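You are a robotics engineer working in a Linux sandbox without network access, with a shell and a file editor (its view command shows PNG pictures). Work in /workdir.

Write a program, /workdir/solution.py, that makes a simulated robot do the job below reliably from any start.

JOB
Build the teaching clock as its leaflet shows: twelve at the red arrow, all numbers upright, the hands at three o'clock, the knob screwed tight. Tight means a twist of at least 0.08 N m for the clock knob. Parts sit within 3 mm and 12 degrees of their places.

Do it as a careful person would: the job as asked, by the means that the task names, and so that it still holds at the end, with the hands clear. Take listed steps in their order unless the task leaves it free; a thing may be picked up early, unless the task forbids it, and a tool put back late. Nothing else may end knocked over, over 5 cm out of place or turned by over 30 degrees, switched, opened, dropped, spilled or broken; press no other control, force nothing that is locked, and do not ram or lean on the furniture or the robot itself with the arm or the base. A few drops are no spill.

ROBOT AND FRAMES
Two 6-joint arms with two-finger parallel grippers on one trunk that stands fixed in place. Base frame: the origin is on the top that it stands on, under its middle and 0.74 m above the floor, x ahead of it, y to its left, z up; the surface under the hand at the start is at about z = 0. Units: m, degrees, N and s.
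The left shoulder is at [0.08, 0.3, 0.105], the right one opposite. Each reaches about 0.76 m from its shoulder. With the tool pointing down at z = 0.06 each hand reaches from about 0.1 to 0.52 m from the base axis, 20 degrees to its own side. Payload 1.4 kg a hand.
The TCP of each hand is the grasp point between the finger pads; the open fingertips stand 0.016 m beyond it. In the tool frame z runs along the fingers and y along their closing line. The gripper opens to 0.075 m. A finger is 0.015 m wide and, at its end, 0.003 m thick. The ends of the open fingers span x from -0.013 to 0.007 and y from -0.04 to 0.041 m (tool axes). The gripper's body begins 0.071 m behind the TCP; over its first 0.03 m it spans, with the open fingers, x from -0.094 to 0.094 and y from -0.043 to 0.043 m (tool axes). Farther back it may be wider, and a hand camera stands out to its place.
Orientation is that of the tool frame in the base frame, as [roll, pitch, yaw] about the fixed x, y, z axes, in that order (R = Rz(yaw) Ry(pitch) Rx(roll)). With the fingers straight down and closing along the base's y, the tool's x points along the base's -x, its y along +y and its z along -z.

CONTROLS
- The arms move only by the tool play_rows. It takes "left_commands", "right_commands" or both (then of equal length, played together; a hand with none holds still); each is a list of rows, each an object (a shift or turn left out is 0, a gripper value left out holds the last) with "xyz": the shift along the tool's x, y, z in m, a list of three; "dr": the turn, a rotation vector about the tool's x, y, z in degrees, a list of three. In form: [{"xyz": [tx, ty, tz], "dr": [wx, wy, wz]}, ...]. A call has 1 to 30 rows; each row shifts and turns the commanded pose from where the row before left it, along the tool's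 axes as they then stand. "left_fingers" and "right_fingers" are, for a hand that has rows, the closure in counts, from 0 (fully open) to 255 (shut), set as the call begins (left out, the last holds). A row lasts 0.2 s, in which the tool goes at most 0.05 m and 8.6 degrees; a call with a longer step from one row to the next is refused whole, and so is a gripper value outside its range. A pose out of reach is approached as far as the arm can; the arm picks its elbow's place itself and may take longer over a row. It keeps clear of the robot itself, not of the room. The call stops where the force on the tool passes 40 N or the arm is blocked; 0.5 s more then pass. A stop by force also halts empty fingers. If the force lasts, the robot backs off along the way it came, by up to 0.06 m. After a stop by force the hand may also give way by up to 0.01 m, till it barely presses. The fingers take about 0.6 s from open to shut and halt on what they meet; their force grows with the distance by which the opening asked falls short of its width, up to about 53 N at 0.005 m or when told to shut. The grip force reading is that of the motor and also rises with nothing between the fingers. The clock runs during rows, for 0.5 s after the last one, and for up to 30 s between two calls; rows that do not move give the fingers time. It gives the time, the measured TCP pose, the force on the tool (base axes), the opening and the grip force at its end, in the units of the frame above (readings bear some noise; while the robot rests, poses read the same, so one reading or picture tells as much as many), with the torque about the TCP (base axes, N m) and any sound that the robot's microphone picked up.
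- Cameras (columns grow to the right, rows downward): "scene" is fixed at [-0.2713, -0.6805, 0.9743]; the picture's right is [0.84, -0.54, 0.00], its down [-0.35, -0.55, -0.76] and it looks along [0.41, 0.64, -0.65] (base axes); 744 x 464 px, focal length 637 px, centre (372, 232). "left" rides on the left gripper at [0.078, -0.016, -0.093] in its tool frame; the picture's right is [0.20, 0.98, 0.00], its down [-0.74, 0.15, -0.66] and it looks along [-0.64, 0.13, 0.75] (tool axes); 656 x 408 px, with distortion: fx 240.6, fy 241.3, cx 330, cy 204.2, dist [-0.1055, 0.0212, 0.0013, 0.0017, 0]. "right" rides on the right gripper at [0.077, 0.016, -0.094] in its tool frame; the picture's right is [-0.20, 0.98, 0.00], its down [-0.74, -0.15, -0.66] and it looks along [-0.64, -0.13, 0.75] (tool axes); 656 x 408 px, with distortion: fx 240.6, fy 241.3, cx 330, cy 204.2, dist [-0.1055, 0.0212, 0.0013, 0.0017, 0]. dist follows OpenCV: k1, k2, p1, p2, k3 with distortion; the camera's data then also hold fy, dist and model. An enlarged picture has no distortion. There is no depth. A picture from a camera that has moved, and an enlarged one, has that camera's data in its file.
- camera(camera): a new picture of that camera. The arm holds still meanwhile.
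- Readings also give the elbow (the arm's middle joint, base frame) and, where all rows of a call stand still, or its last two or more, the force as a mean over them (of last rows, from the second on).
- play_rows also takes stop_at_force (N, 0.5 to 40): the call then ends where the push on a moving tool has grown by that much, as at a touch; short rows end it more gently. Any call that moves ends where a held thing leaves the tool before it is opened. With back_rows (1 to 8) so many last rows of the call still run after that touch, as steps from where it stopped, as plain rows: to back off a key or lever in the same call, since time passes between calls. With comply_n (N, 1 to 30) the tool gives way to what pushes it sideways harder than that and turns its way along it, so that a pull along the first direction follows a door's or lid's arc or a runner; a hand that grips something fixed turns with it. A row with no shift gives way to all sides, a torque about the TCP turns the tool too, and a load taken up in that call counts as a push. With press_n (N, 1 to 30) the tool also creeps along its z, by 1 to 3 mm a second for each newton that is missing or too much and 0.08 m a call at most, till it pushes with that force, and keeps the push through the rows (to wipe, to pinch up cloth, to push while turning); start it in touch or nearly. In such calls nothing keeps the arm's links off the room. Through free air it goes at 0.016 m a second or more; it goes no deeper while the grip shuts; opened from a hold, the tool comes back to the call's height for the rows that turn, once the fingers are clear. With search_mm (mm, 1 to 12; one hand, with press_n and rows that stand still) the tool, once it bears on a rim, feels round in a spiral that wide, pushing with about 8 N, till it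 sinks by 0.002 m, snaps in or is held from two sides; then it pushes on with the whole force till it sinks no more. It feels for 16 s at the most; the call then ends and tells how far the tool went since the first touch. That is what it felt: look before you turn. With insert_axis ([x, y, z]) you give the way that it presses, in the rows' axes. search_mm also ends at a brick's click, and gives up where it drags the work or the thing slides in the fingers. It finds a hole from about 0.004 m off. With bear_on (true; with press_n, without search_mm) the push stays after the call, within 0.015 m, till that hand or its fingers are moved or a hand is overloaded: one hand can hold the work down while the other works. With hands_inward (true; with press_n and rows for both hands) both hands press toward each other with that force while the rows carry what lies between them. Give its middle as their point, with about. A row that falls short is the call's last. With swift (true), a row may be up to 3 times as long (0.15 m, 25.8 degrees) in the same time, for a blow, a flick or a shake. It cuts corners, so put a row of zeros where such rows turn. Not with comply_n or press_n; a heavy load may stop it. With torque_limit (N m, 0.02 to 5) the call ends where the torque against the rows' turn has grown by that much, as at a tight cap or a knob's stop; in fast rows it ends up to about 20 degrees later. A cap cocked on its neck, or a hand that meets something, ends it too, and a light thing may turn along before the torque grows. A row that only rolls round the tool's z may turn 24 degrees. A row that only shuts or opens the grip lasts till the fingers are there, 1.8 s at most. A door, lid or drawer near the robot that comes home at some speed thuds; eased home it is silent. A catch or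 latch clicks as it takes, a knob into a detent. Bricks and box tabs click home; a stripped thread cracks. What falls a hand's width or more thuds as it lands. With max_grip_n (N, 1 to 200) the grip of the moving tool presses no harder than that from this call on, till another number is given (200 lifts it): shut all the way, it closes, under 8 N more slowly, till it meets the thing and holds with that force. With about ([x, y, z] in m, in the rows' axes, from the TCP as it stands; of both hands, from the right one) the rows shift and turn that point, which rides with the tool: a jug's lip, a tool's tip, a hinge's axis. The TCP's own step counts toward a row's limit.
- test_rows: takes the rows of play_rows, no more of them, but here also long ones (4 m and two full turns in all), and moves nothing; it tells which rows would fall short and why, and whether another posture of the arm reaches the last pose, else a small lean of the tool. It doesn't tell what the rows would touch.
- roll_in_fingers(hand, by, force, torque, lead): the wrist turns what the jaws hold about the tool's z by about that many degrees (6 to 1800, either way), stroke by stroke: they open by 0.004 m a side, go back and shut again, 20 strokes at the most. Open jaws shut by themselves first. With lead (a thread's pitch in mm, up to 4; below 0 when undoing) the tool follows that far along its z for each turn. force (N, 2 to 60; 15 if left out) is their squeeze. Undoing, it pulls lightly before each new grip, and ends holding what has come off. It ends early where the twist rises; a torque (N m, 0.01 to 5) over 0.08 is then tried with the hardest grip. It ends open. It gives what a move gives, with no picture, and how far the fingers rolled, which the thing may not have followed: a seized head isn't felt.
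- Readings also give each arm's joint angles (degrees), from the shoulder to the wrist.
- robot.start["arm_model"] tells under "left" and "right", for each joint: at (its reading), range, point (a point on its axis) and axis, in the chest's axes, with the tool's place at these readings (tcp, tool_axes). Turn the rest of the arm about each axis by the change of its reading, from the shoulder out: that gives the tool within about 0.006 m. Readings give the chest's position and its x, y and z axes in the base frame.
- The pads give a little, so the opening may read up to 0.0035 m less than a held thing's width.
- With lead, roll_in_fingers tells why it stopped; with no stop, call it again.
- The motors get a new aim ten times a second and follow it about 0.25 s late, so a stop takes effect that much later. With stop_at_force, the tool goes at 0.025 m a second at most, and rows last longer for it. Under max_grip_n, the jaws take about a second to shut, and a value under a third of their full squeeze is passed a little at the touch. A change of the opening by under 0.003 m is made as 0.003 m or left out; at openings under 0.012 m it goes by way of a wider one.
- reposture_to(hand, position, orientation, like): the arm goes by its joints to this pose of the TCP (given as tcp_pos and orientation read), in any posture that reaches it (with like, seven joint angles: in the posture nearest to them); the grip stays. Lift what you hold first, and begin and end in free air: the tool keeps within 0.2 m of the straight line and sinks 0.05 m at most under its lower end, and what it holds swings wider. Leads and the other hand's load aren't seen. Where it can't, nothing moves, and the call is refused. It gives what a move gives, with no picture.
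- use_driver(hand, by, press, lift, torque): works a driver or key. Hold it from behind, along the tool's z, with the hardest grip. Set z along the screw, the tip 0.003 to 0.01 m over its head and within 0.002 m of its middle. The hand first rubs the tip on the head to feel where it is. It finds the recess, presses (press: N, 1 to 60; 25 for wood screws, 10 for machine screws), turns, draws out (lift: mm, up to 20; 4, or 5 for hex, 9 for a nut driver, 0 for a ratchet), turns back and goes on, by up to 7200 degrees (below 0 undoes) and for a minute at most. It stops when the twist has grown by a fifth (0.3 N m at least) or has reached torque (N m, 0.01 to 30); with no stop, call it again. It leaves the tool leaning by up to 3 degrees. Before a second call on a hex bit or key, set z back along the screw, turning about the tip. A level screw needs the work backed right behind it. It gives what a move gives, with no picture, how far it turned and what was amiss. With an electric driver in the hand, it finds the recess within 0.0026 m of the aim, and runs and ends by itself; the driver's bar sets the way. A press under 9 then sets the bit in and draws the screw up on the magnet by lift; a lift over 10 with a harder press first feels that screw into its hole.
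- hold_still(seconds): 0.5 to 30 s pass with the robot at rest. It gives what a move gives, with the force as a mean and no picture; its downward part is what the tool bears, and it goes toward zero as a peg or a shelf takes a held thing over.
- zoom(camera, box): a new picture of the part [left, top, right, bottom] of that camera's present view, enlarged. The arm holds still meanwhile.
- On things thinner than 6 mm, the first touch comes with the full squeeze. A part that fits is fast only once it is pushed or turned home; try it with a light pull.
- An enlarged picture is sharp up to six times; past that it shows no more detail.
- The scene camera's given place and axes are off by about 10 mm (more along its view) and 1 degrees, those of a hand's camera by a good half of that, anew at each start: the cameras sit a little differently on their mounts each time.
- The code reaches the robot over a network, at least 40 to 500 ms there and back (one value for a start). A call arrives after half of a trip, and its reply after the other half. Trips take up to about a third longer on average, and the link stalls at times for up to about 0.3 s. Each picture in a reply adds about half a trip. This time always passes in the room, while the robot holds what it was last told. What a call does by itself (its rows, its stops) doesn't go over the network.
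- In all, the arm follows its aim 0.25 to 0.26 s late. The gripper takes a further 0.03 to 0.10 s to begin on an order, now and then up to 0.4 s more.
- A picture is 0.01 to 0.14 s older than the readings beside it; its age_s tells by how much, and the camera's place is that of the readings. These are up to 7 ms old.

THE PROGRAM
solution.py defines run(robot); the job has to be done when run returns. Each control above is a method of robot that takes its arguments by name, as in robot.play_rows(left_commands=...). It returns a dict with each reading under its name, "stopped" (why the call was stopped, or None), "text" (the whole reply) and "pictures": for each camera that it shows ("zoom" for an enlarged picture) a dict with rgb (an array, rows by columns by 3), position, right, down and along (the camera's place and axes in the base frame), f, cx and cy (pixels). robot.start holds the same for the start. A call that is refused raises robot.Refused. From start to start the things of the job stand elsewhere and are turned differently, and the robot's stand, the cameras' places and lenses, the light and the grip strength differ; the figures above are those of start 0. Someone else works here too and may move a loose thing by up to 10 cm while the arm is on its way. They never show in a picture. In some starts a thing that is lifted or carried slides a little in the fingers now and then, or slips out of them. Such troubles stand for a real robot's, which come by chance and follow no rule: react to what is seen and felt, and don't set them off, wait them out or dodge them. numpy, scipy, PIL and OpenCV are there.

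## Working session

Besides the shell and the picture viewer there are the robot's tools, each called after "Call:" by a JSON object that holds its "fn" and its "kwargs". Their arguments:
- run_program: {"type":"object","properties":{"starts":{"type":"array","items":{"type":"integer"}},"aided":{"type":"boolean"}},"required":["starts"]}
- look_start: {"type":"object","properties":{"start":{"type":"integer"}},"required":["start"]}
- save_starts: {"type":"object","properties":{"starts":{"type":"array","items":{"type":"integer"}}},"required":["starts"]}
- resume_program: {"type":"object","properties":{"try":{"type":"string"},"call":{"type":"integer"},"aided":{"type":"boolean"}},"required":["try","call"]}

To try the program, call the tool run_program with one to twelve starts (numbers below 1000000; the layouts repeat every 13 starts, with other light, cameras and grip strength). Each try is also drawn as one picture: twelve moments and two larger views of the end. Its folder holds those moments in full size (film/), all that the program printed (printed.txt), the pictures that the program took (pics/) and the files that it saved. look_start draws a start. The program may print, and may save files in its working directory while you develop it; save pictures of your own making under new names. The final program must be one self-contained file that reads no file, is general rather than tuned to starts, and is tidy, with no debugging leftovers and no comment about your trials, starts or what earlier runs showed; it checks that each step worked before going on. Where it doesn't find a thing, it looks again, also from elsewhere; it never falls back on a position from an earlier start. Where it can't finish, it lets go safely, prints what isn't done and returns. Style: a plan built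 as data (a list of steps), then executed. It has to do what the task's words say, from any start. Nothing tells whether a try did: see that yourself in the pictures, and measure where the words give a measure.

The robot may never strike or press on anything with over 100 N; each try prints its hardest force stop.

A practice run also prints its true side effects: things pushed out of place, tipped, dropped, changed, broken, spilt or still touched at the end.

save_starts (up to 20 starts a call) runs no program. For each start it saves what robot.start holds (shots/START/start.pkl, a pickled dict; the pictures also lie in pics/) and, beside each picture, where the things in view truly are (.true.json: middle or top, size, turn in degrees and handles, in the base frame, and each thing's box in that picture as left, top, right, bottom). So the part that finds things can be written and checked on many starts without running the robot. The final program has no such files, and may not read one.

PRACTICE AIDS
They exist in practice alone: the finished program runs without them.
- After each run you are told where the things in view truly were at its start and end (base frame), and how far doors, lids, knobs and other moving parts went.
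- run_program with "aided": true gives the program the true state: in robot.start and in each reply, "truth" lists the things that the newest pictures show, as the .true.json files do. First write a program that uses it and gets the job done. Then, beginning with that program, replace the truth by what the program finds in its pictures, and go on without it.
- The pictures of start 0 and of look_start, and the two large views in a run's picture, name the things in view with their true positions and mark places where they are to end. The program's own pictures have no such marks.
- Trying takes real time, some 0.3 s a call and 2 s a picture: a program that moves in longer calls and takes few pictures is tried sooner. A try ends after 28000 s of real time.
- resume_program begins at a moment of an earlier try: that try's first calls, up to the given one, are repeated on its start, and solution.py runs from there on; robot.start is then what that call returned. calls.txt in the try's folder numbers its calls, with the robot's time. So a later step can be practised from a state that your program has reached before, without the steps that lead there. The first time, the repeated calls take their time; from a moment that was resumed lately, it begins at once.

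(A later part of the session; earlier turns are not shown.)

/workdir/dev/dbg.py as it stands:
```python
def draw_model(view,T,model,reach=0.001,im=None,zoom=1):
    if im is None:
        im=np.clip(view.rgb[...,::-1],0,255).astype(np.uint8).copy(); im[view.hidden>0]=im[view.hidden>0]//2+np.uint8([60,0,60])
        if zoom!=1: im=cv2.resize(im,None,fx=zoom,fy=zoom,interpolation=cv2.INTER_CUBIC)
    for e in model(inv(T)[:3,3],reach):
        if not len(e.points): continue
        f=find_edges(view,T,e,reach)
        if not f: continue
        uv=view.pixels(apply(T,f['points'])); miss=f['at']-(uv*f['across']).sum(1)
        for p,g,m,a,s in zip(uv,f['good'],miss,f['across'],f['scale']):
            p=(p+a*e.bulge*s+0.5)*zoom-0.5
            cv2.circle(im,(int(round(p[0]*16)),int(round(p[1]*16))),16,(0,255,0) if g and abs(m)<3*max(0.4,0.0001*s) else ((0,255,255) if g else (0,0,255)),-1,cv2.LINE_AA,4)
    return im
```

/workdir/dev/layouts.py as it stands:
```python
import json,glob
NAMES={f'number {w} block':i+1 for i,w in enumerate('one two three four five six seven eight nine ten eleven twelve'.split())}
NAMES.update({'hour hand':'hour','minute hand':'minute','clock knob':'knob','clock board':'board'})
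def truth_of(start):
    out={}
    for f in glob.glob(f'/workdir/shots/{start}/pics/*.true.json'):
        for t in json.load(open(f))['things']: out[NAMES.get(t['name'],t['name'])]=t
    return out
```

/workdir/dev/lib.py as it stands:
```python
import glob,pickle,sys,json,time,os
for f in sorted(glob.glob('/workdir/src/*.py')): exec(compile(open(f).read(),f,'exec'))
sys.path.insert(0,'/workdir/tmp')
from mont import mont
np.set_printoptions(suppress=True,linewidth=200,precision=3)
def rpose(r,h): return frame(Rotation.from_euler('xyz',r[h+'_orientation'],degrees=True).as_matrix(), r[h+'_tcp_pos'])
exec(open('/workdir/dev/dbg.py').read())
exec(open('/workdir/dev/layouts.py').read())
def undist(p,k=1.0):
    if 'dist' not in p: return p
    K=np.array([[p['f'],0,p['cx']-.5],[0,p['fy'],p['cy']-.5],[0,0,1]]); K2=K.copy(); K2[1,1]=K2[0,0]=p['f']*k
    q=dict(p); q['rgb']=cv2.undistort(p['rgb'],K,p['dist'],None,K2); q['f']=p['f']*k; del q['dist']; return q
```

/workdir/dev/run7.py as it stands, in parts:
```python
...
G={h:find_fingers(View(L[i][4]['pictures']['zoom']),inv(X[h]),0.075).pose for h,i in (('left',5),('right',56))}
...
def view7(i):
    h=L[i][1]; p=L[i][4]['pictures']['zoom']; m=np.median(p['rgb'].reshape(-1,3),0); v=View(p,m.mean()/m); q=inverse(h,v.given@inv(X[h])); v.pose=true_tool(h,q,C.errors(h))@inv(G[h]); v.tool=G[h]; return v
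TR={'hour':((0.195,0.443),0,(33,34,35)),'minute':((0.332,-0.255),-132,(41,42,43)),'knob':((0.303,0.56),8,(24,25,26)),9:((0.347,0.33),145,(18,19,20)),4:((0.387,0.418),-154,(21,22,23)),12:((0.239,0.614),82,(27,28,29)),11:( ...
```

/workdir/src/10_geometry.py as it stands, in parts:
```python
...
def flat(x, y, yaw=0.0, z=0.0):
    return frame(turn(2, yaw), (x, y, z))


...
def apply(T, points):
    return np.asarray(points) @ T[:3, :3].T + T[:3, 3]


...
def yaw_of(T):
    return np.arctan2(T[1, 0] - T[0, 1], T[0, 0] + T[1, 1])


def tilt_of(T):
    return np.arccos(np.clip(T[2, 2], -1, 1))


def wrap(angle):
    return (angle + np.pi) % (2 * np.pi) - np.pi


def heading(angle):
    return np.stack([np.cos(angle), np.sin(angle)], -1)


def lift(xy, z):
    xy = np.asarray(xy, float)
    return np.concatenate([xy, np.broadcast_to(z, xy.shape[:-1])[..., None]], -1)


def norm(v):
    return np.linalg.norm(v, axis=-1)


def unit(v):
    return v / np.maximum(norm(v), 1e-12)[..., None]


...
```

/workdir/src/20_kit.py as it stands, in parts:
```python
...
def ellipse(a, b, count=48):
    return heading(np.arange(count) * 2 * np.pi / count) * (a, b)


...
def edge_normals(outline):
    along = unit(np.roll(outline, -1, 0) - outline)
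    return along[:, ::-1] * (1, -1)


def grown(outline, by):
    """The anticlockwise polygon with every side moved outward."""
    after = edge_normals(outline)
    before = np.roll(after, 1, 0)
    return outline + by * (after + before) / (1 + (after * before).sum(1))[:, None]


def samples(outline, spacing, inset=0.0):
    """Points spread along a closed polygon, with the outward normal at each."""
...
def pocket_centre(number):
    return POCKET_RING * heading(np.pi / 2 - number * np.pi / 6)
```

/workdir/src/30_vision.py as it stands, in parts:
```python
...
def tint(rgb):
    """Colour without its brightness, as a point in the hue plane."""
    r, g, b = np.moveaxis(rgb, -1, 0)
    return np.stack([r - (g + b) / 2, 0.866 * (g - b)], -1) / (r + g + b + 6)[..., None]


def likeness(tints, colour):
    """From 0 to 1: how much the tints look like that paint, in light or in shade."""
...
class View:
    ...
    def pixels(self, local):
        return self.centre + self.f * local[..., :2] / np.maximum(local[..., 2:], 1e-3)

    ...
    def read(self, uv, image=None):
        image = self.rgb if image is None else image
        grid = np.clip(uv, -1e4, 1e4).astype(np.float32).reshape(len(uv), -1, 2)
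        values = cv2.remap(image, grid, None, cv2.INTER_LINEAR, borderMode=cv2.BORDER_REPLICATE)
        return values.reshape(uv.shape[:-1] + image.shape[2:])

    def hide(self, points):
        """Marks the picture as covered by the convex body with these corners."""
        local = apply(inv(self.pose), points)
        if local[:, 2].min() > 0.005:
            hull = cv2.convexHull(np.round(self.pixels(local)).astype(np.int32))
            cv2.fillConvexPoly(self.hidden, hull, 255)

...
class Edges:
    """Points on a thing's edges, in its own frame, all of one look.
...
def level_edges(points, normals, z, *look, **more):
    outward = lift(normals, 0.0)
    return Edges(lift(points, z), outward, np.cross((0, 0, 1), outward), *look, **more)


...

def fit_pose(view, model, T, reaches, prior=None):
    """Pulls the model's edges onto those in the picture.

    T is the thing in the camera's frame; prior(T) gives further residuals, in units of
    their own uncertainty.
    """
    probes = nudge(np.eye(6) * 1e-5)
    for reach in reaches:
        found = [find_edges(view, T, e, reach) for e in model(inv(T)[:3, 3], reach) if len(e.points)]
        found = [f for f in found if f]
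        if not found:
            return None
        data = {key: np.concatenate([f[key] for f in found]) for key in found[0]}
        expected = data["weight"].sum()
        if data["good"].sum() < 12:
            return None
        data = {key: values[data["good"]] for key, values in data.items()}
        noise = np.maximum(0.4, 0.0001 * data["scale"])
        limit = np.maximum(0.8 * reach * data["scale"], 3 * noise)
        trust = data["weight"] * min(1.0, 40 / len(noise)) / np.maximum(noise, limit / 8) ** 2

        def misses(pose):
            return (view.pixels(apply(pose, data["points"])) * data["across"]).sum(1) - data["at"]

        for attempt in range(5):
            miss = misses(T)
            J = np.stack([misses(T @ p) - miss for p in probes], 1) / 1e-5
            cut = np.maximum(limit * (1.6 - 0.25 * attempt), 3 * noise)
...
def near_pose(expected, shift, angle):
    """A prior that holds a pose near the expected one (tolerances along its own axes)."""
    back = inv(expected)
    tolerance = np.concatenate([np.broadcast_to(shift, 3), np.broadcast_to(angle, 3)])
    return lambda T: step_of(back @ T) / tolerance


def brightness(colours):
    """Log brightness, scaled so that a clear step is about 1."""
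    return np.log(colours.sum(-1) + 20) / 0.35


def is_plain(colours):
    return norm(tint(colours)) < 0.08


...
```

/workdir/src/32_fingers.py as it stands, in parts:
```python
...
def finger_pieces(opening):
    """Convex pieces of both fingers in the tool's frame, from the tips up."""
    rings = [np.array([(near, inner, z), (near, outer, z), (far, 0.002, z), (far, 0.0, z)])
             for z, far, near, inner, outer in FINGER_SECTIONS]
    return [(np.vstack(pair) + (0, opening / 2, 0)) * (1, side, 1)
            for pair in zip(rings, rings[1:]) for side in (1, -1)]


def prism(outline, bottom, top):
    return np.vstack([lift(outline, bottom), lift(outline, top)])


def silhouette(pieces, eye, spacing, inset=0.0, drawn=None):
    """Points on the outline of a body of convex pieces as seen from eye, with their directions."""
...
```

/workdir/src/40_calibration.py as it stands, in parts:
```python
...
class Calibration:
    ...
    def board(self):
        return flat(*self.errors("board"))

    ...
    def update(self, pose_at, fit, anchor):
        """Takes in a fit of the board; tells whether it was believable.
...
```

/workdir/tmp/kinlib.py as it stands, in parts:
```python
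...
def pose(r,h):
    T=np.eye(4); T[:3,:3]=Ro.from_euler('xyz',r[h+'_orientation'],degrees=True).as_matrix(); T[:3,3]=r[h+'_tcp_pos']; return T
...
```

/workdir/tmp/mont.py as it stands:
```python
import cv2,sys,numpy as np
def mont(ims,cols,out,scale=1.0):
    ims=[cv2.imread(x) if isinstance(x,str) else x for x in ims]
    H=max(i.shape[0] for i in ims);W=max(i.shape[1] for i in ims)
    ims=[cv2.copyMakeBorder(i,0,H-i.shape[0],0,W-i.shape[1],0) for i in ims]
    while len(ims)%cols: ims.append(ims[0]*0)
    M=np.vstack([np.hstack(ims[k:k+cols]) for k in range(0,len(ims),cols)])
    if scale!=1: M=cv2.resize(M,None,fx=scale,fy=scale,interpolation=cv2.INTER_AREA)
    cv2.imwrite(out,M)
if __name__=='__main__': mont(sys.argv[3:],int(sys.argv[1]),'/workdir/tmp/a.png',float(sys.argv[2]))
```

View /workdir/tmp/a.png

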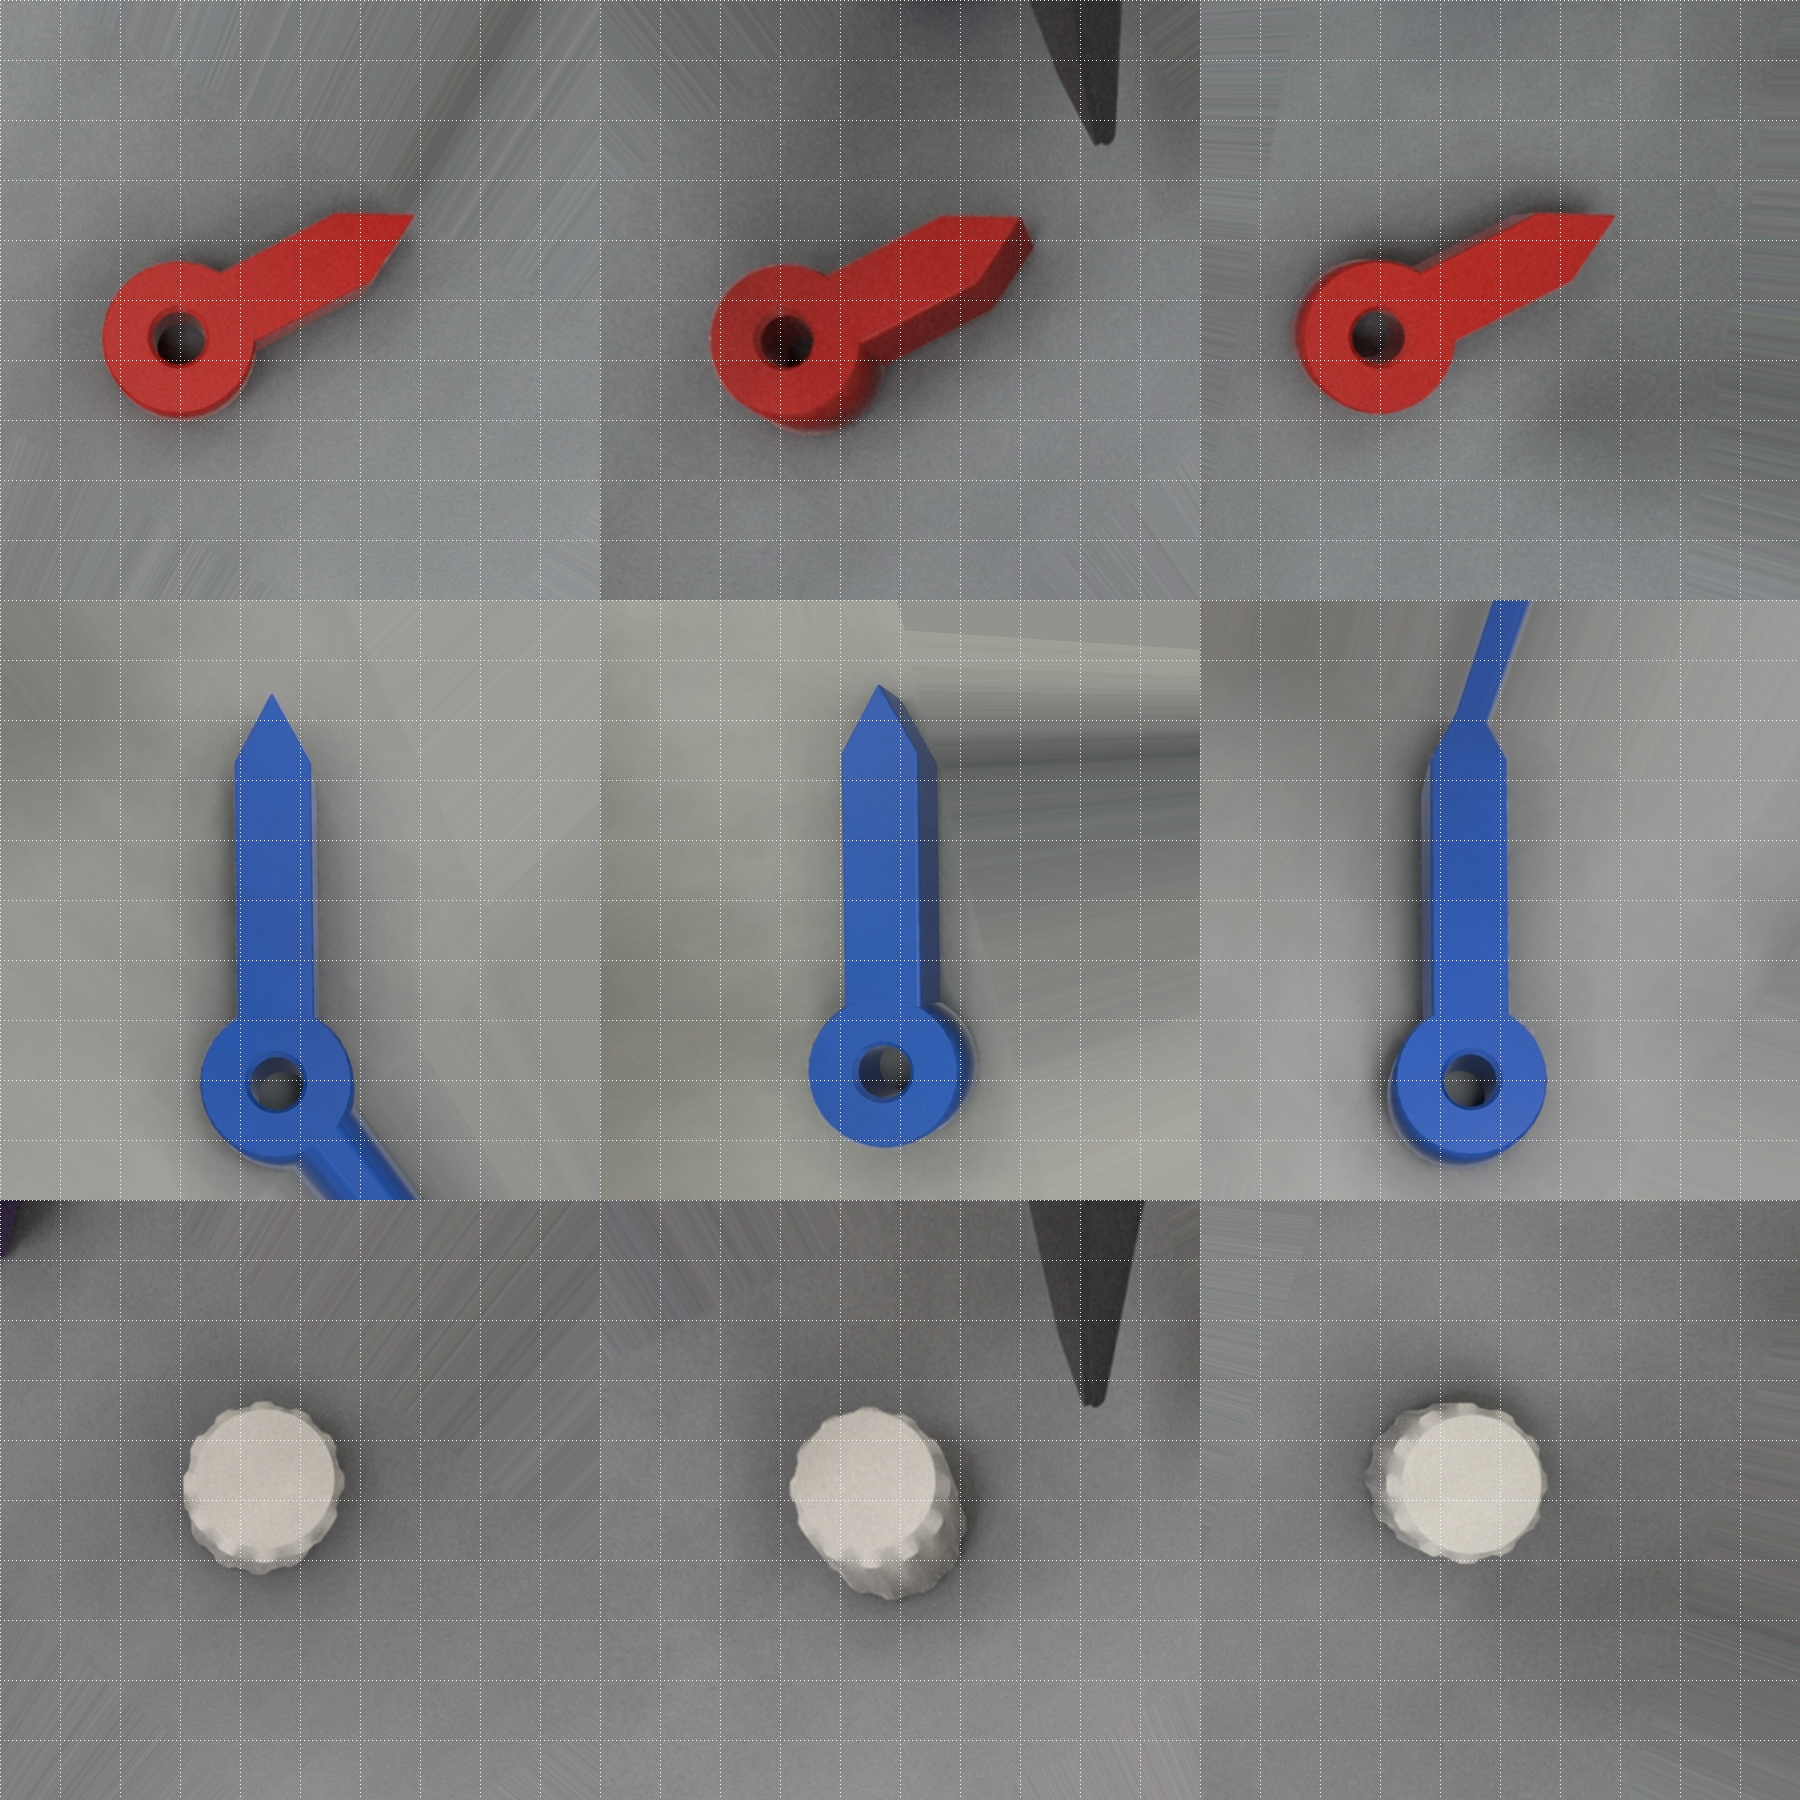

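```bash
cd /workdir; cat > src/21_numerals.py <<'E'
NUMERALS = {}
E
cat > src/34_parts.py <<'E'


# ---------------------------------------------------------------------------
# The parts, and how they are told apart and located in a picture
# ---------------------------------------------------------------------------

class Shape:
    """A kind of part: upright prisms on z = 0, with a colour and a place on the board."""

    def __init__(self, name, colour, outlines, height, seat, rounding, numeral=()):
        self.name, self.colour, self.outlines, self.height = name, colour, outlines, height
        self.seat, self.rounding = seat, rounding
        self.pieces = [prism(o, 0, height) for o in outlines]
        self.cores = [prism(grown(o, -rounding), rounding, height - rounding) for o in outlines]
        self.corners = np.vstack(self.pieces)
        self.middle = (self.corners.min(0) + self.corners.max(0)) / 2
        self.radius = norm(self.corners - self.middle).max()
        self.numeral = [np.array(stroke.split(), float).reshape(-1, 2) * 1e-4 for stroke in numeral]
        self.ink = -1 if colour == "yellow" else 1

    def paint(self, colours):
        return likeness(tint(colours), self.colour)

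    def top_marks(self, reach):
        strokes = [samples(stroke, 0.001, 0.0003) for stroke in self.numeral]
        if not strokes or reach > 0.002:
            return []
        points, normals = map(np.vstack, zip(*strokes))
        return [level_edges(points, normals, self.height, lambda c: self.ink * brightness(c),
                            lambda a, b: self.paint(b) > 0.3, weight=0.6)]

    def model(self, eye, reach):
        outline = Edges(*silhouette(self.cores, eye, 0.0012, 0.0006), self.paint,
                        lambda a, b: (self.paint(a) > 0.3) & (self.paint(b) < 0.5), bulge=self.rounding)
        return [outline] + (self.top_marks(reach) if eye[2] > self.height + 0.01 else [])


class Pointer(Shape):
    def top_marks(self, reach):
        return []


class Knob(Shape):
    def model(self, eye, reach):
        points, outward, along = silhouette([np.vstack([prism(ellipse(0.0131, 0.0131), 0.0005, 0.013),
                                                        lift(ellipse(0.0116, 0.0116), 0.015)])], eye, 0.001)
        high = points[:, 2] > 0.006
        return [Edges(points[high], outward[high], along[high], brightness, lambda a, b: is_plain(a))]


def block(number):
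    seat = flat(*pocket_centre(number), 0, POCKET_FLOOR)
    return Shape(f"block {number}", BLOCK_COLOURS[number - 1], [OUTLINES[BLOCK_SHAPES[number - 1]]],
                 0.025, seat, 0.0006, NUMERALS.get(number, ()))


def pointer(name, colour, length, seat):
    blade = np.array([(0.0065, 0), (0.0065, length - 0.0117), (0, length), (-0.0065, length - 0.0117), (-0.0065, 0)])
    return Pointer(name, colour, [ellipse(0.013, 0.013), blade], 0.01, seat, 0.0002)


BLOCKS = [block(number) for number in range(1, 13)]
HOUR_HAND = pointer("hour hand", "red", 0.044, flat(0, 0, -np.pi / 2, DIAL_TOP))
MINUTE_HAND = pointer("minute hand", "blue", 0.065, flat(0, 0, 0, DIAL_TOP + 0.01))
KNOB = Knob("knob", "grey", [ellipse(0.0135, 0.0135)], 0.015, flat(0, 0, 0, DIAL_TOP + 0.02), 0.0005)
SHAPES = BLOCKS + [HOUR_HAND, MINUTE_HAND, KNOB]
E
cat > tmp/t.py <<'E'
exec(open('/workdir/dev/lib.py').read()); exec(open('/workdir/dev/run7.py').read())
ims=[]; FP={}
SH={i+1:b for i,b in enumerate(BLOCKS)}; SH.update(hour=HOUR_HAND,minute=MINUTE_HAND,knob=KNOB)
TR['hour']=((0.174,0.4365),-62.5,TR['hour'][2]); TR['minute']=(apply(flat(0.332,-0.255,-132*RAD),(-0.003,-0.03,0))[:2],-132,TR['minute'][2])
for n,(c,yaw,idx) in TR.items():
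    sh=SH[n]
    for i in idx:
        v=view7(i)
        for p in finger_pieces(0.075): v.hide(apply(v.pose@v.tool,p))
        best=None
        for y in ([yaw] if n!=11 else range(0,180,20)):
            T0=inv(v.pose)@flat(*c,y*RAD)
            f=fit_pose(v,sh.model,T0,[0.012,0.008,0.004,0.002,0.001],near_pose(T0,(0.02,0.02,0.004),(0.5*RAD,0.5*RAD,0.3 if n!=2 else 0.001)))
            if f and (best is None or f.support>best.support): best=f
        f=best
        if f is None: print(n,i,None); continue
        W=v.pose@f.pose; FP[i]=(n,f.pose)
        print(n,i,((W[:3,3]-lift(c,0))*1000).round(1),round(wrap(yaw_of(W)-yaw*RAD)/RAD,1),round(tilt_of(W)/RAD,1),round(f.support,2),round(f.scatter*1000,2))
        im=draw_model(v,f.pose,sh.model); u=np.clip(v.pixels(apply(f.pose,sh.middle)).astype(int),130,v.size-130); ims.append(im[u[1]-130:u[1]+130,u[0]-130:u[0]+130])
mont(ims,8,'tmp/a.png',0.9); pickle.dump(FP,open('tmp/fp.pkl','wb'))
E
python tmp/t.py
```

```text
hour 33 [ 0.8  0.9 -1.8] -0.4 1.9 0.66 0.12
hour 34 [ 0.6  1.  -2.6] 0.3 0.7 0.69 0.13
hour 35 [ 2.1  0.1 -2.2] 0.5 2.1 0.7 0.14
minute 41 [ 2.4  0.8 -3.9] 0.7 4.6 0.9 0.16
minute 42 [ 1.7 -0.3 -2.4] 0.5 1.9 0.8 0.12
minute 43 [ 2.1 -1.  -4.4] 1.1 1.6 0.68 0.11
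knob 24 [-6.6  1.1  4.7] -7.1 0.1 0.62 0.14
knob 25 [-3.6 -0.8  5.8] 22.2 0.2 0.89 0.16
knob 26 [-7.3  2.2  3.5] 5.3 0.2 0.7 0.09
9 18 [-3.7  4.2 -3.7] 1.1 5.5 0.9 0.13
9 19 [-5.   2.8 -2.4] 1.0 0.2 0.83 0.06
9 20 [-4.3  0.8 -2.4] 0.4 0.3 0.95 0.06
4 21 [-4.5  3.2 -1.5] 0.1 0.9 0.67 0.08
4 22 [-4.   3.6 -1.6] -0.5 2.9 0.87 0.12
4 23 [-2.6  3.  -2.4] 1.1 5.0 0.59 0.13
12 27 [-9.   3.  -1.7] 1.0 0.6 0.98 0.06
12 28 [-8.8  2.7 -1.8] 1.2 1.8 0.88 0.12
12 29 [-5.4  1.9 -0.6] 0.5 0.7 0.98 0.07
11 30 [-6.1  1.3 -0.9] 84.5 0.4 0.87 0.08
11 31 [-6.3  2.2 -1.9] 85.7 0.3 0.98 0.09
11 32 [-4.6  1.3 -2.1] 84.3 0.8 0.93 0.11
2 36 [-6.6  1.4 -1.3] 0.0 1.9 0.55 0.07
2 37 [-7.1  1.2 -1.7] -0.0 0.2 0.69 0.08
2 38 [-5.6  0.7 -1.2] -0.0 0.2 0.73 0.06
1 39 [ 1.7  8.7 -1.1] 0.3 0.5 1.0 0.06
1 40 [ 2.4  7.5 -0.1] -0.1 0.6 0.97 0.06
6 44 [-0.   2.6 -3.1] -0.7 0.3 0.85 0.12
6 45 [-0.2  3.1 -3.6] 0.8 0.3 0.75 0.07
6 46 [-0.2  2.8 -3.5] 0.8 0.6 0.88 0.11
3 47 [-0.6  2.2 -2.8] 0.3 2.7 0.88 0.12
3 48 [-1.1  3.2 -3.2] 0.9 0.6 0.75 0.05
3 49 [ 0.5  3.2 -3.2] 1.4 3.4 0.84 0.13
10 50 [ 0.6  0.6 -5.3] 2.5 3.5 0.69 0.13
10 51 [  1.4   6.6 -16.2] 0.4 0.5 0.4 0.14
10 52 [ 0.6 -2.2 -5.4] -4.9 5.1 0.48 0.15
5 53 [-0.9 -1.  -3.2] 1.2 0.6 0.97 0.11
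5 54 [-0.8 -0.1 -5.4] 2.5 1.4 0.67 0.13
5 55 [ 0.7 -0.4 -5. ] 1.8 1.2 0.64 0.14
```

View /workdir/tmp/a.png

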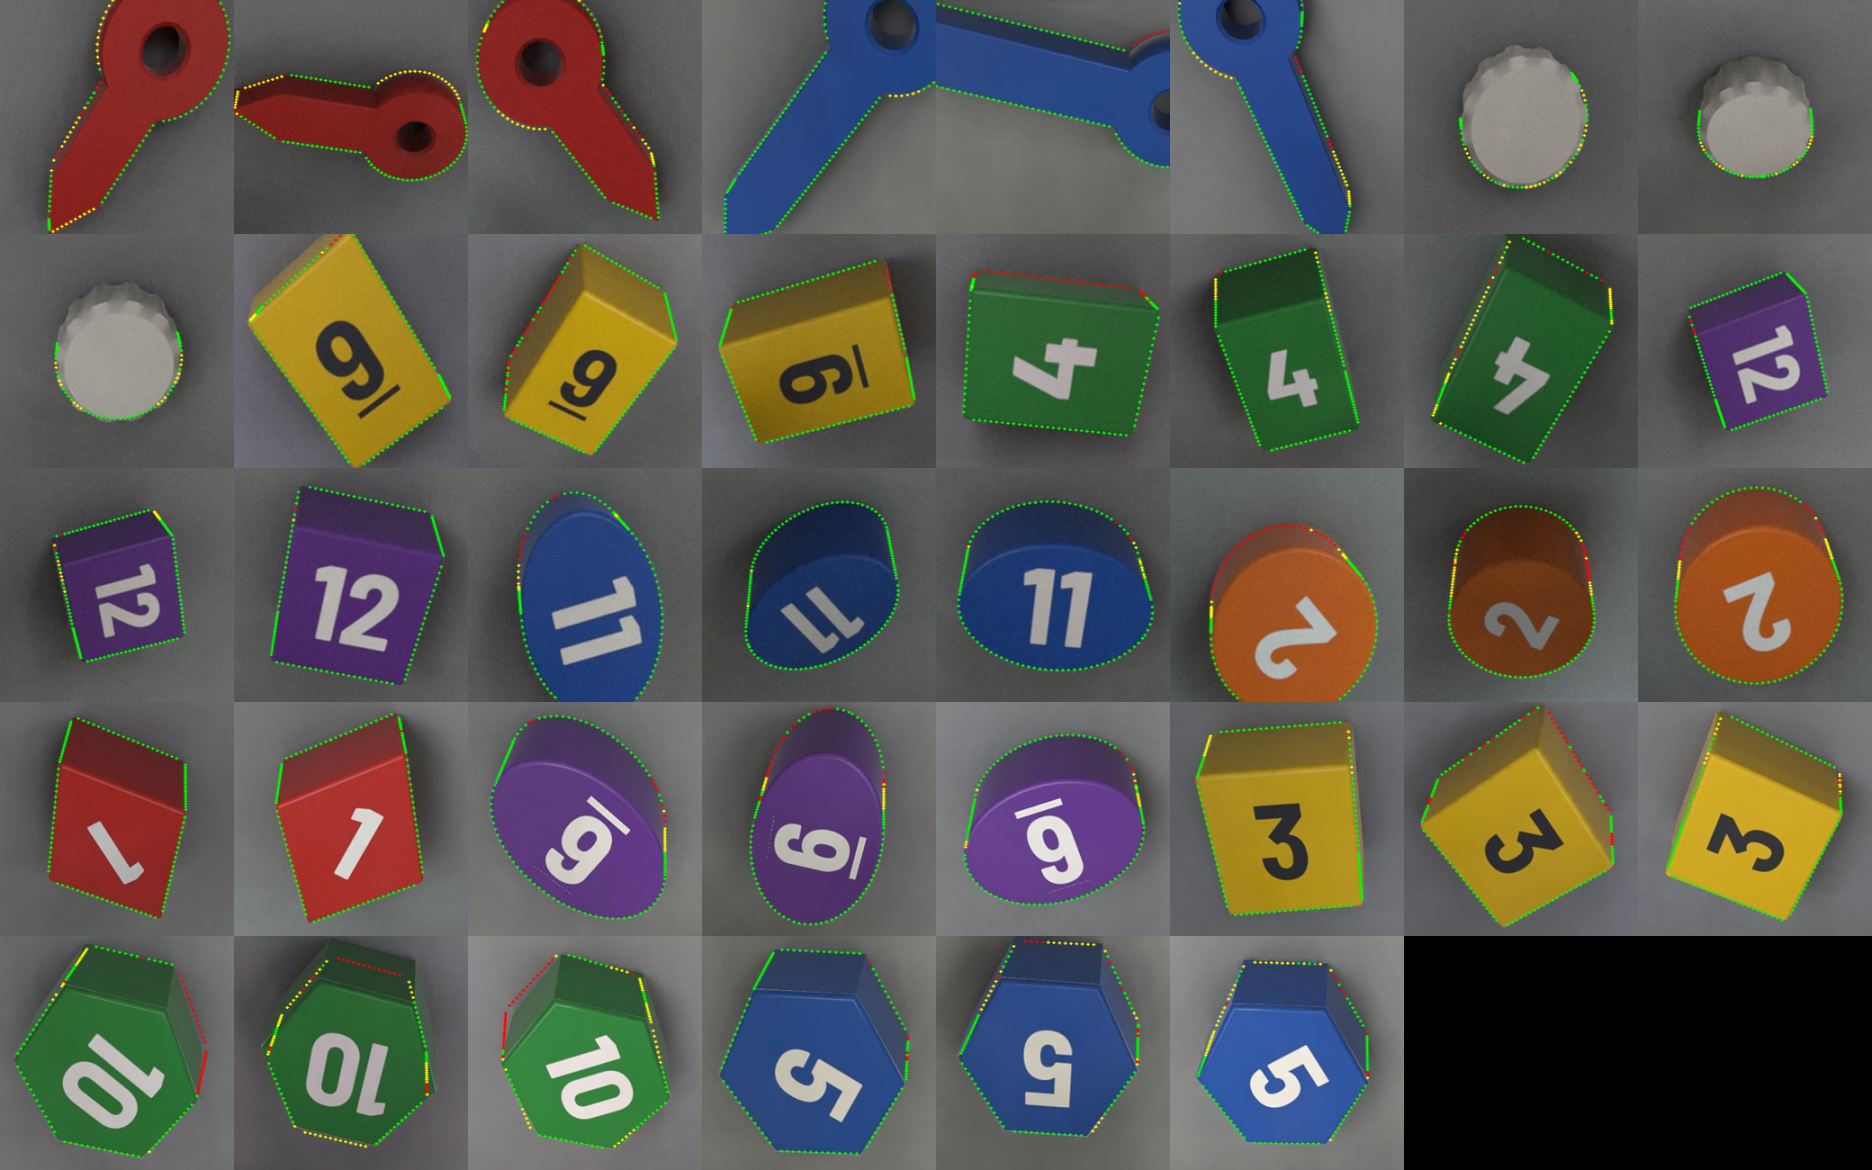

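```bash
cd /workdir; cat > src/34_parts.py <<'E'


# ---------------------------------------------------------------------------
# The parts, and how they are told apart and located in a picture
# ---------------------------------------------------------------------------

def beyond(points, outline):
    """How far the points lie outside a convex outline."""
    return ((points[..., None, :] - outline) * edge_normals(outline)).sum(-1).max(-1)


class Shape:
    """A kind of part: upright convex prisms on z = 0, with a colour and a seat on the board."""

    def __init__(self, name, colour, outlines, height, seat, rounding, numeral=()):
        self.name, self.colour, self.outlines, self.height = name, colour, outlines, height
        self.seat, self.rounding = seat, rounding
        self.pieces = [prism(o, 0, height) for o in outlines]
        self.corners = np.vstack(self.pieces)
        self.middle = (self.corners.min(0) + self.corners.max(0)) / 2
        self.radius = norm(self.corners - self.middle).max()
        self.numeral = [np.array(stroke.split(), float).reshape(-1, 2) * 1e-4 for stroke in numeral]
        self.ink = -1 if colour == "yellow" else 1
        rim = []
        for outline in outlines:
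            points, normals = samples(outline, 0.0012, 0.0008)
            free = np.all([beyond(points, o) > 0.001 for o in outlines if o is not outline] + [points[:, 0] < 1], 0)
            rim.append(np.stack([points - rounding * normals, normals])[:, free])
        self.rim, self.normals = np.concatenate(rim, 1)

    def paint(self, colours):
        return likeness(tint(colours), self.colour)

    def richness(self, colours):
        return np.log(self.paint(colours) * colours.sum(-1) + 40)

    def model(self, eye, reach):
        """The edges that can be trusted: glossy sides seen at a slant lose their colour."""
        def against_background(inner, outer):
            return (self.paint(inner) > 0.5) & (self.paint(outer) < 0.5)

        r, top = self.rounding, self.height - self.rounding
        facing = (unit(eye - lift(self.rim, top))[:, :2] * self.normals).sum(1)
        past_top = self.rim + (eye[:2] - self.rim) * top / max(eye[2], 2 * top)
        shown = (facing > 0.33) & np.all([beyond(past_top, o) > 0.001 for o in self.outlines], 0)
        far, near = facing < 0, facing > 0.06
        edges = [
            level_edges(self.rim[far], self.normals[far], top, self.paint, against_background, bulge=r),
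            level_edges(self.rim[shown], self.normals[shown], r, self.paint, against_background, bulge=r),
            level_edges(self.rim[near] + 0.7 * r * self.normals[near], self.normals[near], top + 0.7 * r,
                        lambda c: 2 * self.richness(c), lambda a, b: self.paint(a) > 0.5, weight=0.25),
        ]
        if self.numeral and reach <= 0.002:
            points, normals = map(np.vstack, zip(*[samples(s, 0.001, 0.0003) for s in self.numeral]))
            edges.append(level_edges(points, normals, self.height, lambda c: self.ink * brightness(c),
                                     lambda a, b: self.paint(b) > 0.3, weight=0.4))
        return edges


class Knob(Shape):
    def model(self, eye, reach):
        around = heading(np.arange(72) * 5 * RAD)
        return [level_edges(0.0118 * around, around, self.height, lambda c: 2 * brightness(c), lambda a, b: is_plain(a))]


def block(number):
    seat = flat(*pocket_centre(number), 0, POCKET_FLOOR)
    return Shape(f"block {number}", BLOCK_COLOURS[number - 1], [OUTLINES[BLOCK_SHAPES[number - 1]]],
                 0.025, seat, 0.0006, NUMERALS.get(number, ()))


def pointer(name, colour, length, seat):
    blade = np.array([(0.0065, 0), (0.0065, length - 0.0117), (0, length), (-0.0065, length - 0.0117), (-0.0065, 0)])
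    return Shape(name, colour, [ellipse(0.0128, 0.0128), blade], 0.01, seat, 0.0002)


BLOCKS = [block(number) for number in range(1, 13)]
HOUR_HAND = pointer("hour hand", "red", 0.044, flat(0, 0, -np.pi / 2, DIAL_TOP))
MINUTE_HAND = pointer("minute hand", "blue", 0.065, flat(0, 0, 0, DIAL_TOP + 0.01))
KNOB = Knob("knob", "grey", [ellipse(0.0135, 0.0135)], 0.015, flat(0, 0, 0, DIAL_TOP + 0.02), 0.0005)
SHAPES = BLOCKS + [HOUR_HAND, MINUTE_HAND, KNOB]
E
python - <<'E'
s=open('/workdir/src/30_vision.py').read()
s=s.replace("def fit_pose(view, model, T, reaches, prior=None):","def fit_pose(view, model, T, reaches, prior=None, worth=40):")
s=s.replace("min(1.0, 40 / len(noise))","min(1.0, worth / data[\"weight\"].sum())")
s=s.replace("""    their own uncertainty.
""","""    their own uncertainty; all edge points together count as worth independent ones.
""")
open('/workdir/src/30_vision.py','w').write(s)
s=open('/workdir/tmp/t.py').read()
s=s.replace("0.3 if n!=2 else 0.001)))","0.3 if n!=2 else 0.001)),12)").replace("([yaw] if n!=11 else range(0,180,20))","([yaw] if n!=11 else [85])")
s=s.replace("[0.012,0.008,0.004,0.002,0.001]","[0.012,0.008,0.004,0.002,0.001,0.0007]")
open('/workdir/tmp/t.py','w').write(s)
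E
python tmp/t.py | paste - - -
```

```text
hour 33 [ 1.  -0.3  2.1] 0.3 0.1 0.95 0.07	hour 34 [ 1.7  0.1 -0.4] 0.6 0.0 0.77 0.13	hour 35 [0.3 0.7 1.3] -0.4 0.3 0.91 0.08
minute 41 [ 0.4  0.9 -0.3] 0.7 0.3 0.97 0.07	minute 42 [ 1.4 -0.2 -2.3] 1.0 0.5 0.94 0.11	minute 43 [ 1.4  1.2 -0.5] 0.5 0.2 0.86 0.08
knob 24 [-6.8  2.5  1.3] 0.5 0.2 0.51 0.12	knob 25 [-6.5  2.7 -0.4] -0.5 0.1 0.67 0.13	knob 26 [-4.3  2.1 -1.6] 2.3 0.2 0.67 0.1
9 18 [-5.3  1.8 -0.7] 0.6 0.2 0.99 0.06	9 19 [-4.9  2.5 -1.9] 0.7 0.4 0.99 0.03	9 20 [-4.3  1.2 -1.5] 0.4 0.4 1.0 0.05
4 21 [-4.6  2.7 -0.9] 0.1 0.0 0.92 0.03	4 22 [-4.9  3.  -1.2] 0.4 0.2 1.0 0.04	4 23 [-5.5  2.7  0.8] -0.1 0.0 0.87 0.03
12 27 [-8.8  2.5 -0.2] 0.8 0.0 0.99 0.04	12 28 [-7.8  1.7  0.6] 0.7 0.0 1.0 0.05	12 29 [-5.7  1.6  0.3] 0.2 0.0 0.93 0.02
11 30 [-6.1  1.3 -0.9] 84.6 0.0 0.94 0.07	11 31 [-6.1  2.1 -1.5] 85.1 0.2 0.95 0.06	11 32 [-4.8  1.3 -1.3] 84.4 0.1 0.96 0.06
2 36 [-6.5  0.5 -0.5] 0.0 0.4 0.98 0.08	2 37 [-7.   1.3 -1.6] 0.0 0.2 0.91 0.06	2 38 [-5.6  0.7 -1. ] -0.0 0.1 0.91 0.02
1 39 [ 1.6  8.6 -0.8] 0.3 0.1 1.0 0.02	1 40 [2.3 7.5 0.2] -0.1 0.1 0.94 0.02	6 44 [-0.2  2.5 -2.6] 0.3 0.1 0.94 0.04
6 45 [-0.3  3.1 -3.5] 0.7 0.1 0.95 0.07	6 46 [-0.3  3.1 -2.8] 0.5 0.1 0.92 0.06	3 47 [-1.7  2.9 -1.5] 0.9 0.0 1.0 0.03
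3 48 [ -3.4 -11.3  19.2] 1.1 0.2 0.75 0.03	3 49 [-1.1  2.5 -1.8] 0.6 0.5 1.0 0.07	10 50 [ 1.2 -0.6 -5. ] 0.2 0.0 0.89 0.1
10 51 [ 2.  -0.4 -6.3] 0.3 0.3 0.81 0.13	10 52 [ 1.3 -0.5 -5.6] -0.1 0.3 0.94 0.11	5 53 [-0.6 -0.8 -4.3] 0.8 0.3 0.97 0.08
5 54 [-0.  -0.7 -4.6] 0.8 0.4 0.93 0.13	5 55 [-0.  -0.7 -4.3] 0.5 0.4 0.98 0.1	
```

View /workdir/tmp/a.png

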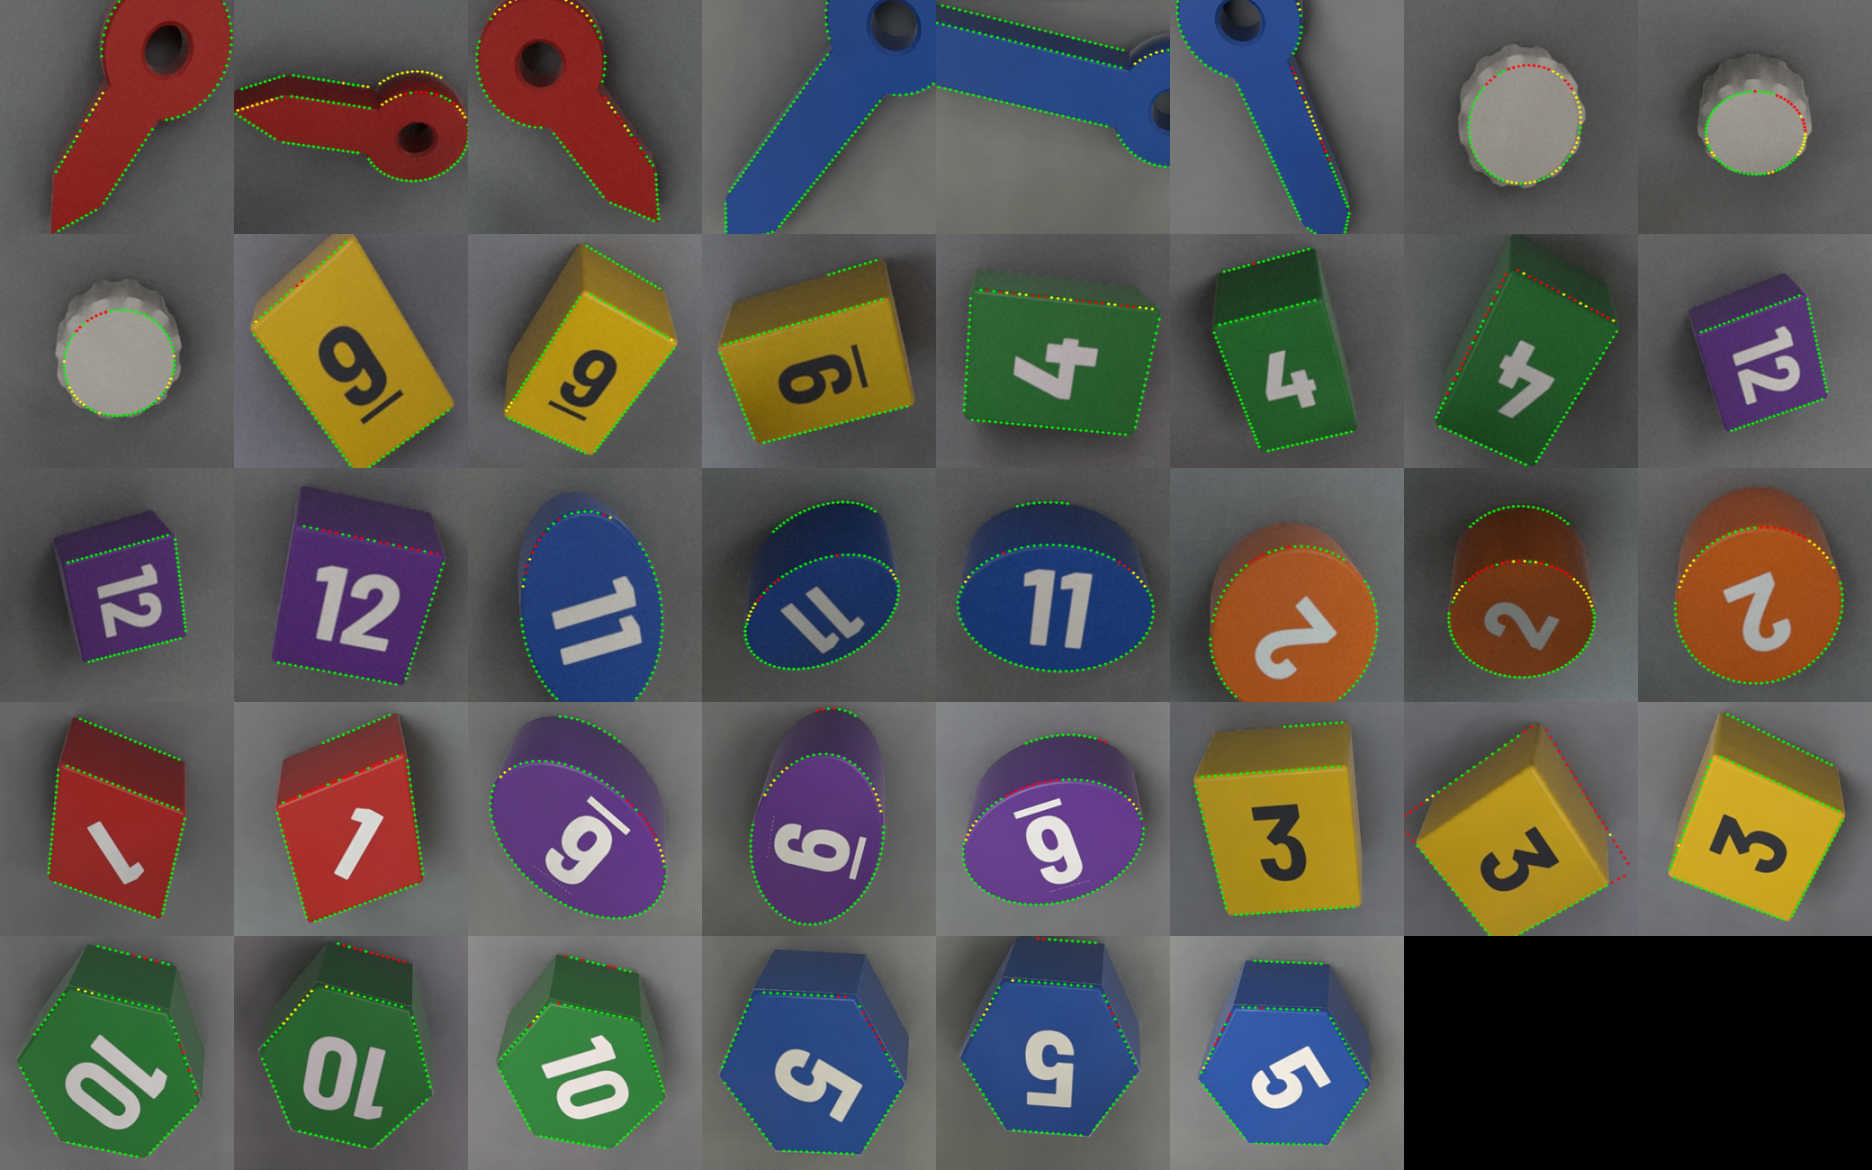

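```bash
cd /workdir; python - <<'E'
s=open('/workdir/src/34_parts.py').read()
s=s.replace("""        shown = (facing > 0.33) & np.all([beyond(past_top, o) > 0.001 for o in self.outlines], 0)
        far, near = facing < 0, facing > 0.06
""","""        close = reach < 0.003
        shown = (facing > 0.33 * close) & np.all([beyond(past_top, o) > 0.001 for o in self.outlines], 0)
        far, near = facing < 0, close & (facing > 0.06)
""")
open('/workdir/src/34_parts.py','w').write(s)
E
python tmp/t.py | grep "^3 "; cat > dev/glyphs.py <<'E'
import textwrap
def glyph_map(sh,v,T):
    g=np.stack(np.meshgrid(np.arange(-160,161)/1e4,np.arange(-160,161)/1e4),-1)
    c=v.read(v.pixels(apply(T,lift(g,0.025)))); ins=beyond(g,sh.outlines[0])<-0.0015
    val=c.sum(-1)*sh.ink if sh.ink<0 else c.min(-1)
    lo=np.median(val[ins]); hi=np.percentile(val[ins],96)
    return np.clip((val-lo)/(hi-lo),0,1.1)*ins
def glyph_polys(m):
    big=cv2.resize(cv2.GaussianBlur(m.astype(np.float32),(0,0),0.7),None,fx=4,fy=4,interpolation=cv2.INTER_LINEAR)
    cs,hi=cv2.findContours((big>0.5).astype(np.uint8),cv2.RETR_CCOMP,cv2.CHAIN_APPROX_NONE); out=[]
    for c,h in zip(cs,hi[0]):
        if cv2.contourArea(c)<16*150: continue
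        p=cv2.approxPolyDP(c,8,True)[:,0].astype(float); p=(p+0.5)/4-0.5-160
        a=(p[:,0]*np.roll(p[:,1],-1)-p[:,1]*np.roll(p[:,0],-1)).sum()
        if (a>0)!=(h[3]<0): p=p[::-1]
        # refit every side to the contour so that the polygon is not shrunk on curves
        full=(c[:,0]+0.5)/4-0.5-160; n=edge_normals(p); off=[]
        for k in range(len(p)):
            a,b=p[k],p[(k+1)%len(p)]; t=(full-a)@(b-a)/((b-a)@(b-a)); d=(full-a)@n[k]; s=(t>0.1)&(t<0.9)&(abs(d)<3)
            off.append(d[s].mean()+0.1 if s.any() else 0)
        off=np.array(off); q=[]
        for k in range(len(p)):
            A=np.array([n[k-1],n[k]]); q.append(p[k]+np.linalg.solve(A.T@A+0.05*np.eye(2),A.T@np.array([off[k-1],off[k]])))
        out.append(np.round(q).astype(int))
    return out
def write_numerals(G):
    s='\n\n# Outlines of the printed numbers: x y x y ... in tenths of a millimetre.\nNUMERALS = {\n'
    for n in sorted(G):
        s+=f'    {n}: [\n'
        for p in G[n]:
            ls=textwrap.wrap(' '.join(map(str,np.ravel(p))),100)
            s+='\n'.join(f'        "{l}{" " if k<len(ls)-1 else ""}"' for k,l in enumerate(ls))+',\n'
        s+='    ],\n'
    open('/workdir/src/21_numerals.py','w').write(s+'}\n')
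E
cat > tmp/t2.py <<'E'
exec(open('/workdir/dev/lib.py').read()); exec(open('/workdir/dev/run7.py').read()); exec(open('/workdir/dev/glyphs.py').read())
FP=pickle.load(open('tmp/fp.pkl','rb')); ims=[]; Gl={}
for n in (1,2,3,4,5,6,9,10,11,12):
    ms=[glyph_map(BLOCKS[n-1],view7(i),T) for i,(k,T) in FP.items() if k==n]; m=np.mean(ms,0)
    if n==11 and 0: m=m[::-1,::-1]
    Gl[n]=glyph_polys(m); im=cv2.cvtColor((m*200).astype(np.uint8),cv2.COLOR_GRAY2BGR)
    cv2.polylines(im,[p+160 for p in Gl[n]],True,(0,0,255)); im[160,::3]=255; im[::3,160]=255; ims.append(im[::-1])
    a=np.vstack(Gl[n]); print(n,a.min(0),a.max(0),[len(p) for p in Gl[n]])
mont(ims,5,'tmp/a.png',0.8); pickle.dump(Gl,open('tmp/glyphs.pkl','wb')); write_numerals(Gl)
E
python tmp/t2.py
```

```text
3 47 [-1.7  2.9 -1.5] 0.9 0.0 1.0 0.03
3 48 [-1.3  2.8 -2.3] 1.0 0.0 0.93 0.02
3 49 [-1.1  2.5 -1.8] 0.6 0.5 1.0 0.07
1 [-32 -71] [27 87] [12]
2 [-55 -70] [47 88] [27]
3 [-52 -73] [43 83] [28]
4 [-59 -73] [52 86] [22]
5 [-46 -71] [50 88] [33]
6 [-52 -95] [48 89] [29, 9, 7]
9 [-50 -97] [48 83] [29, 8, 8]
10 [-87 -69] [83 87] [12, 16, 11]
11 [-69 -72] [63 88] [12, 12]
12 [-86 -69] [86 87] [27, 12]
```

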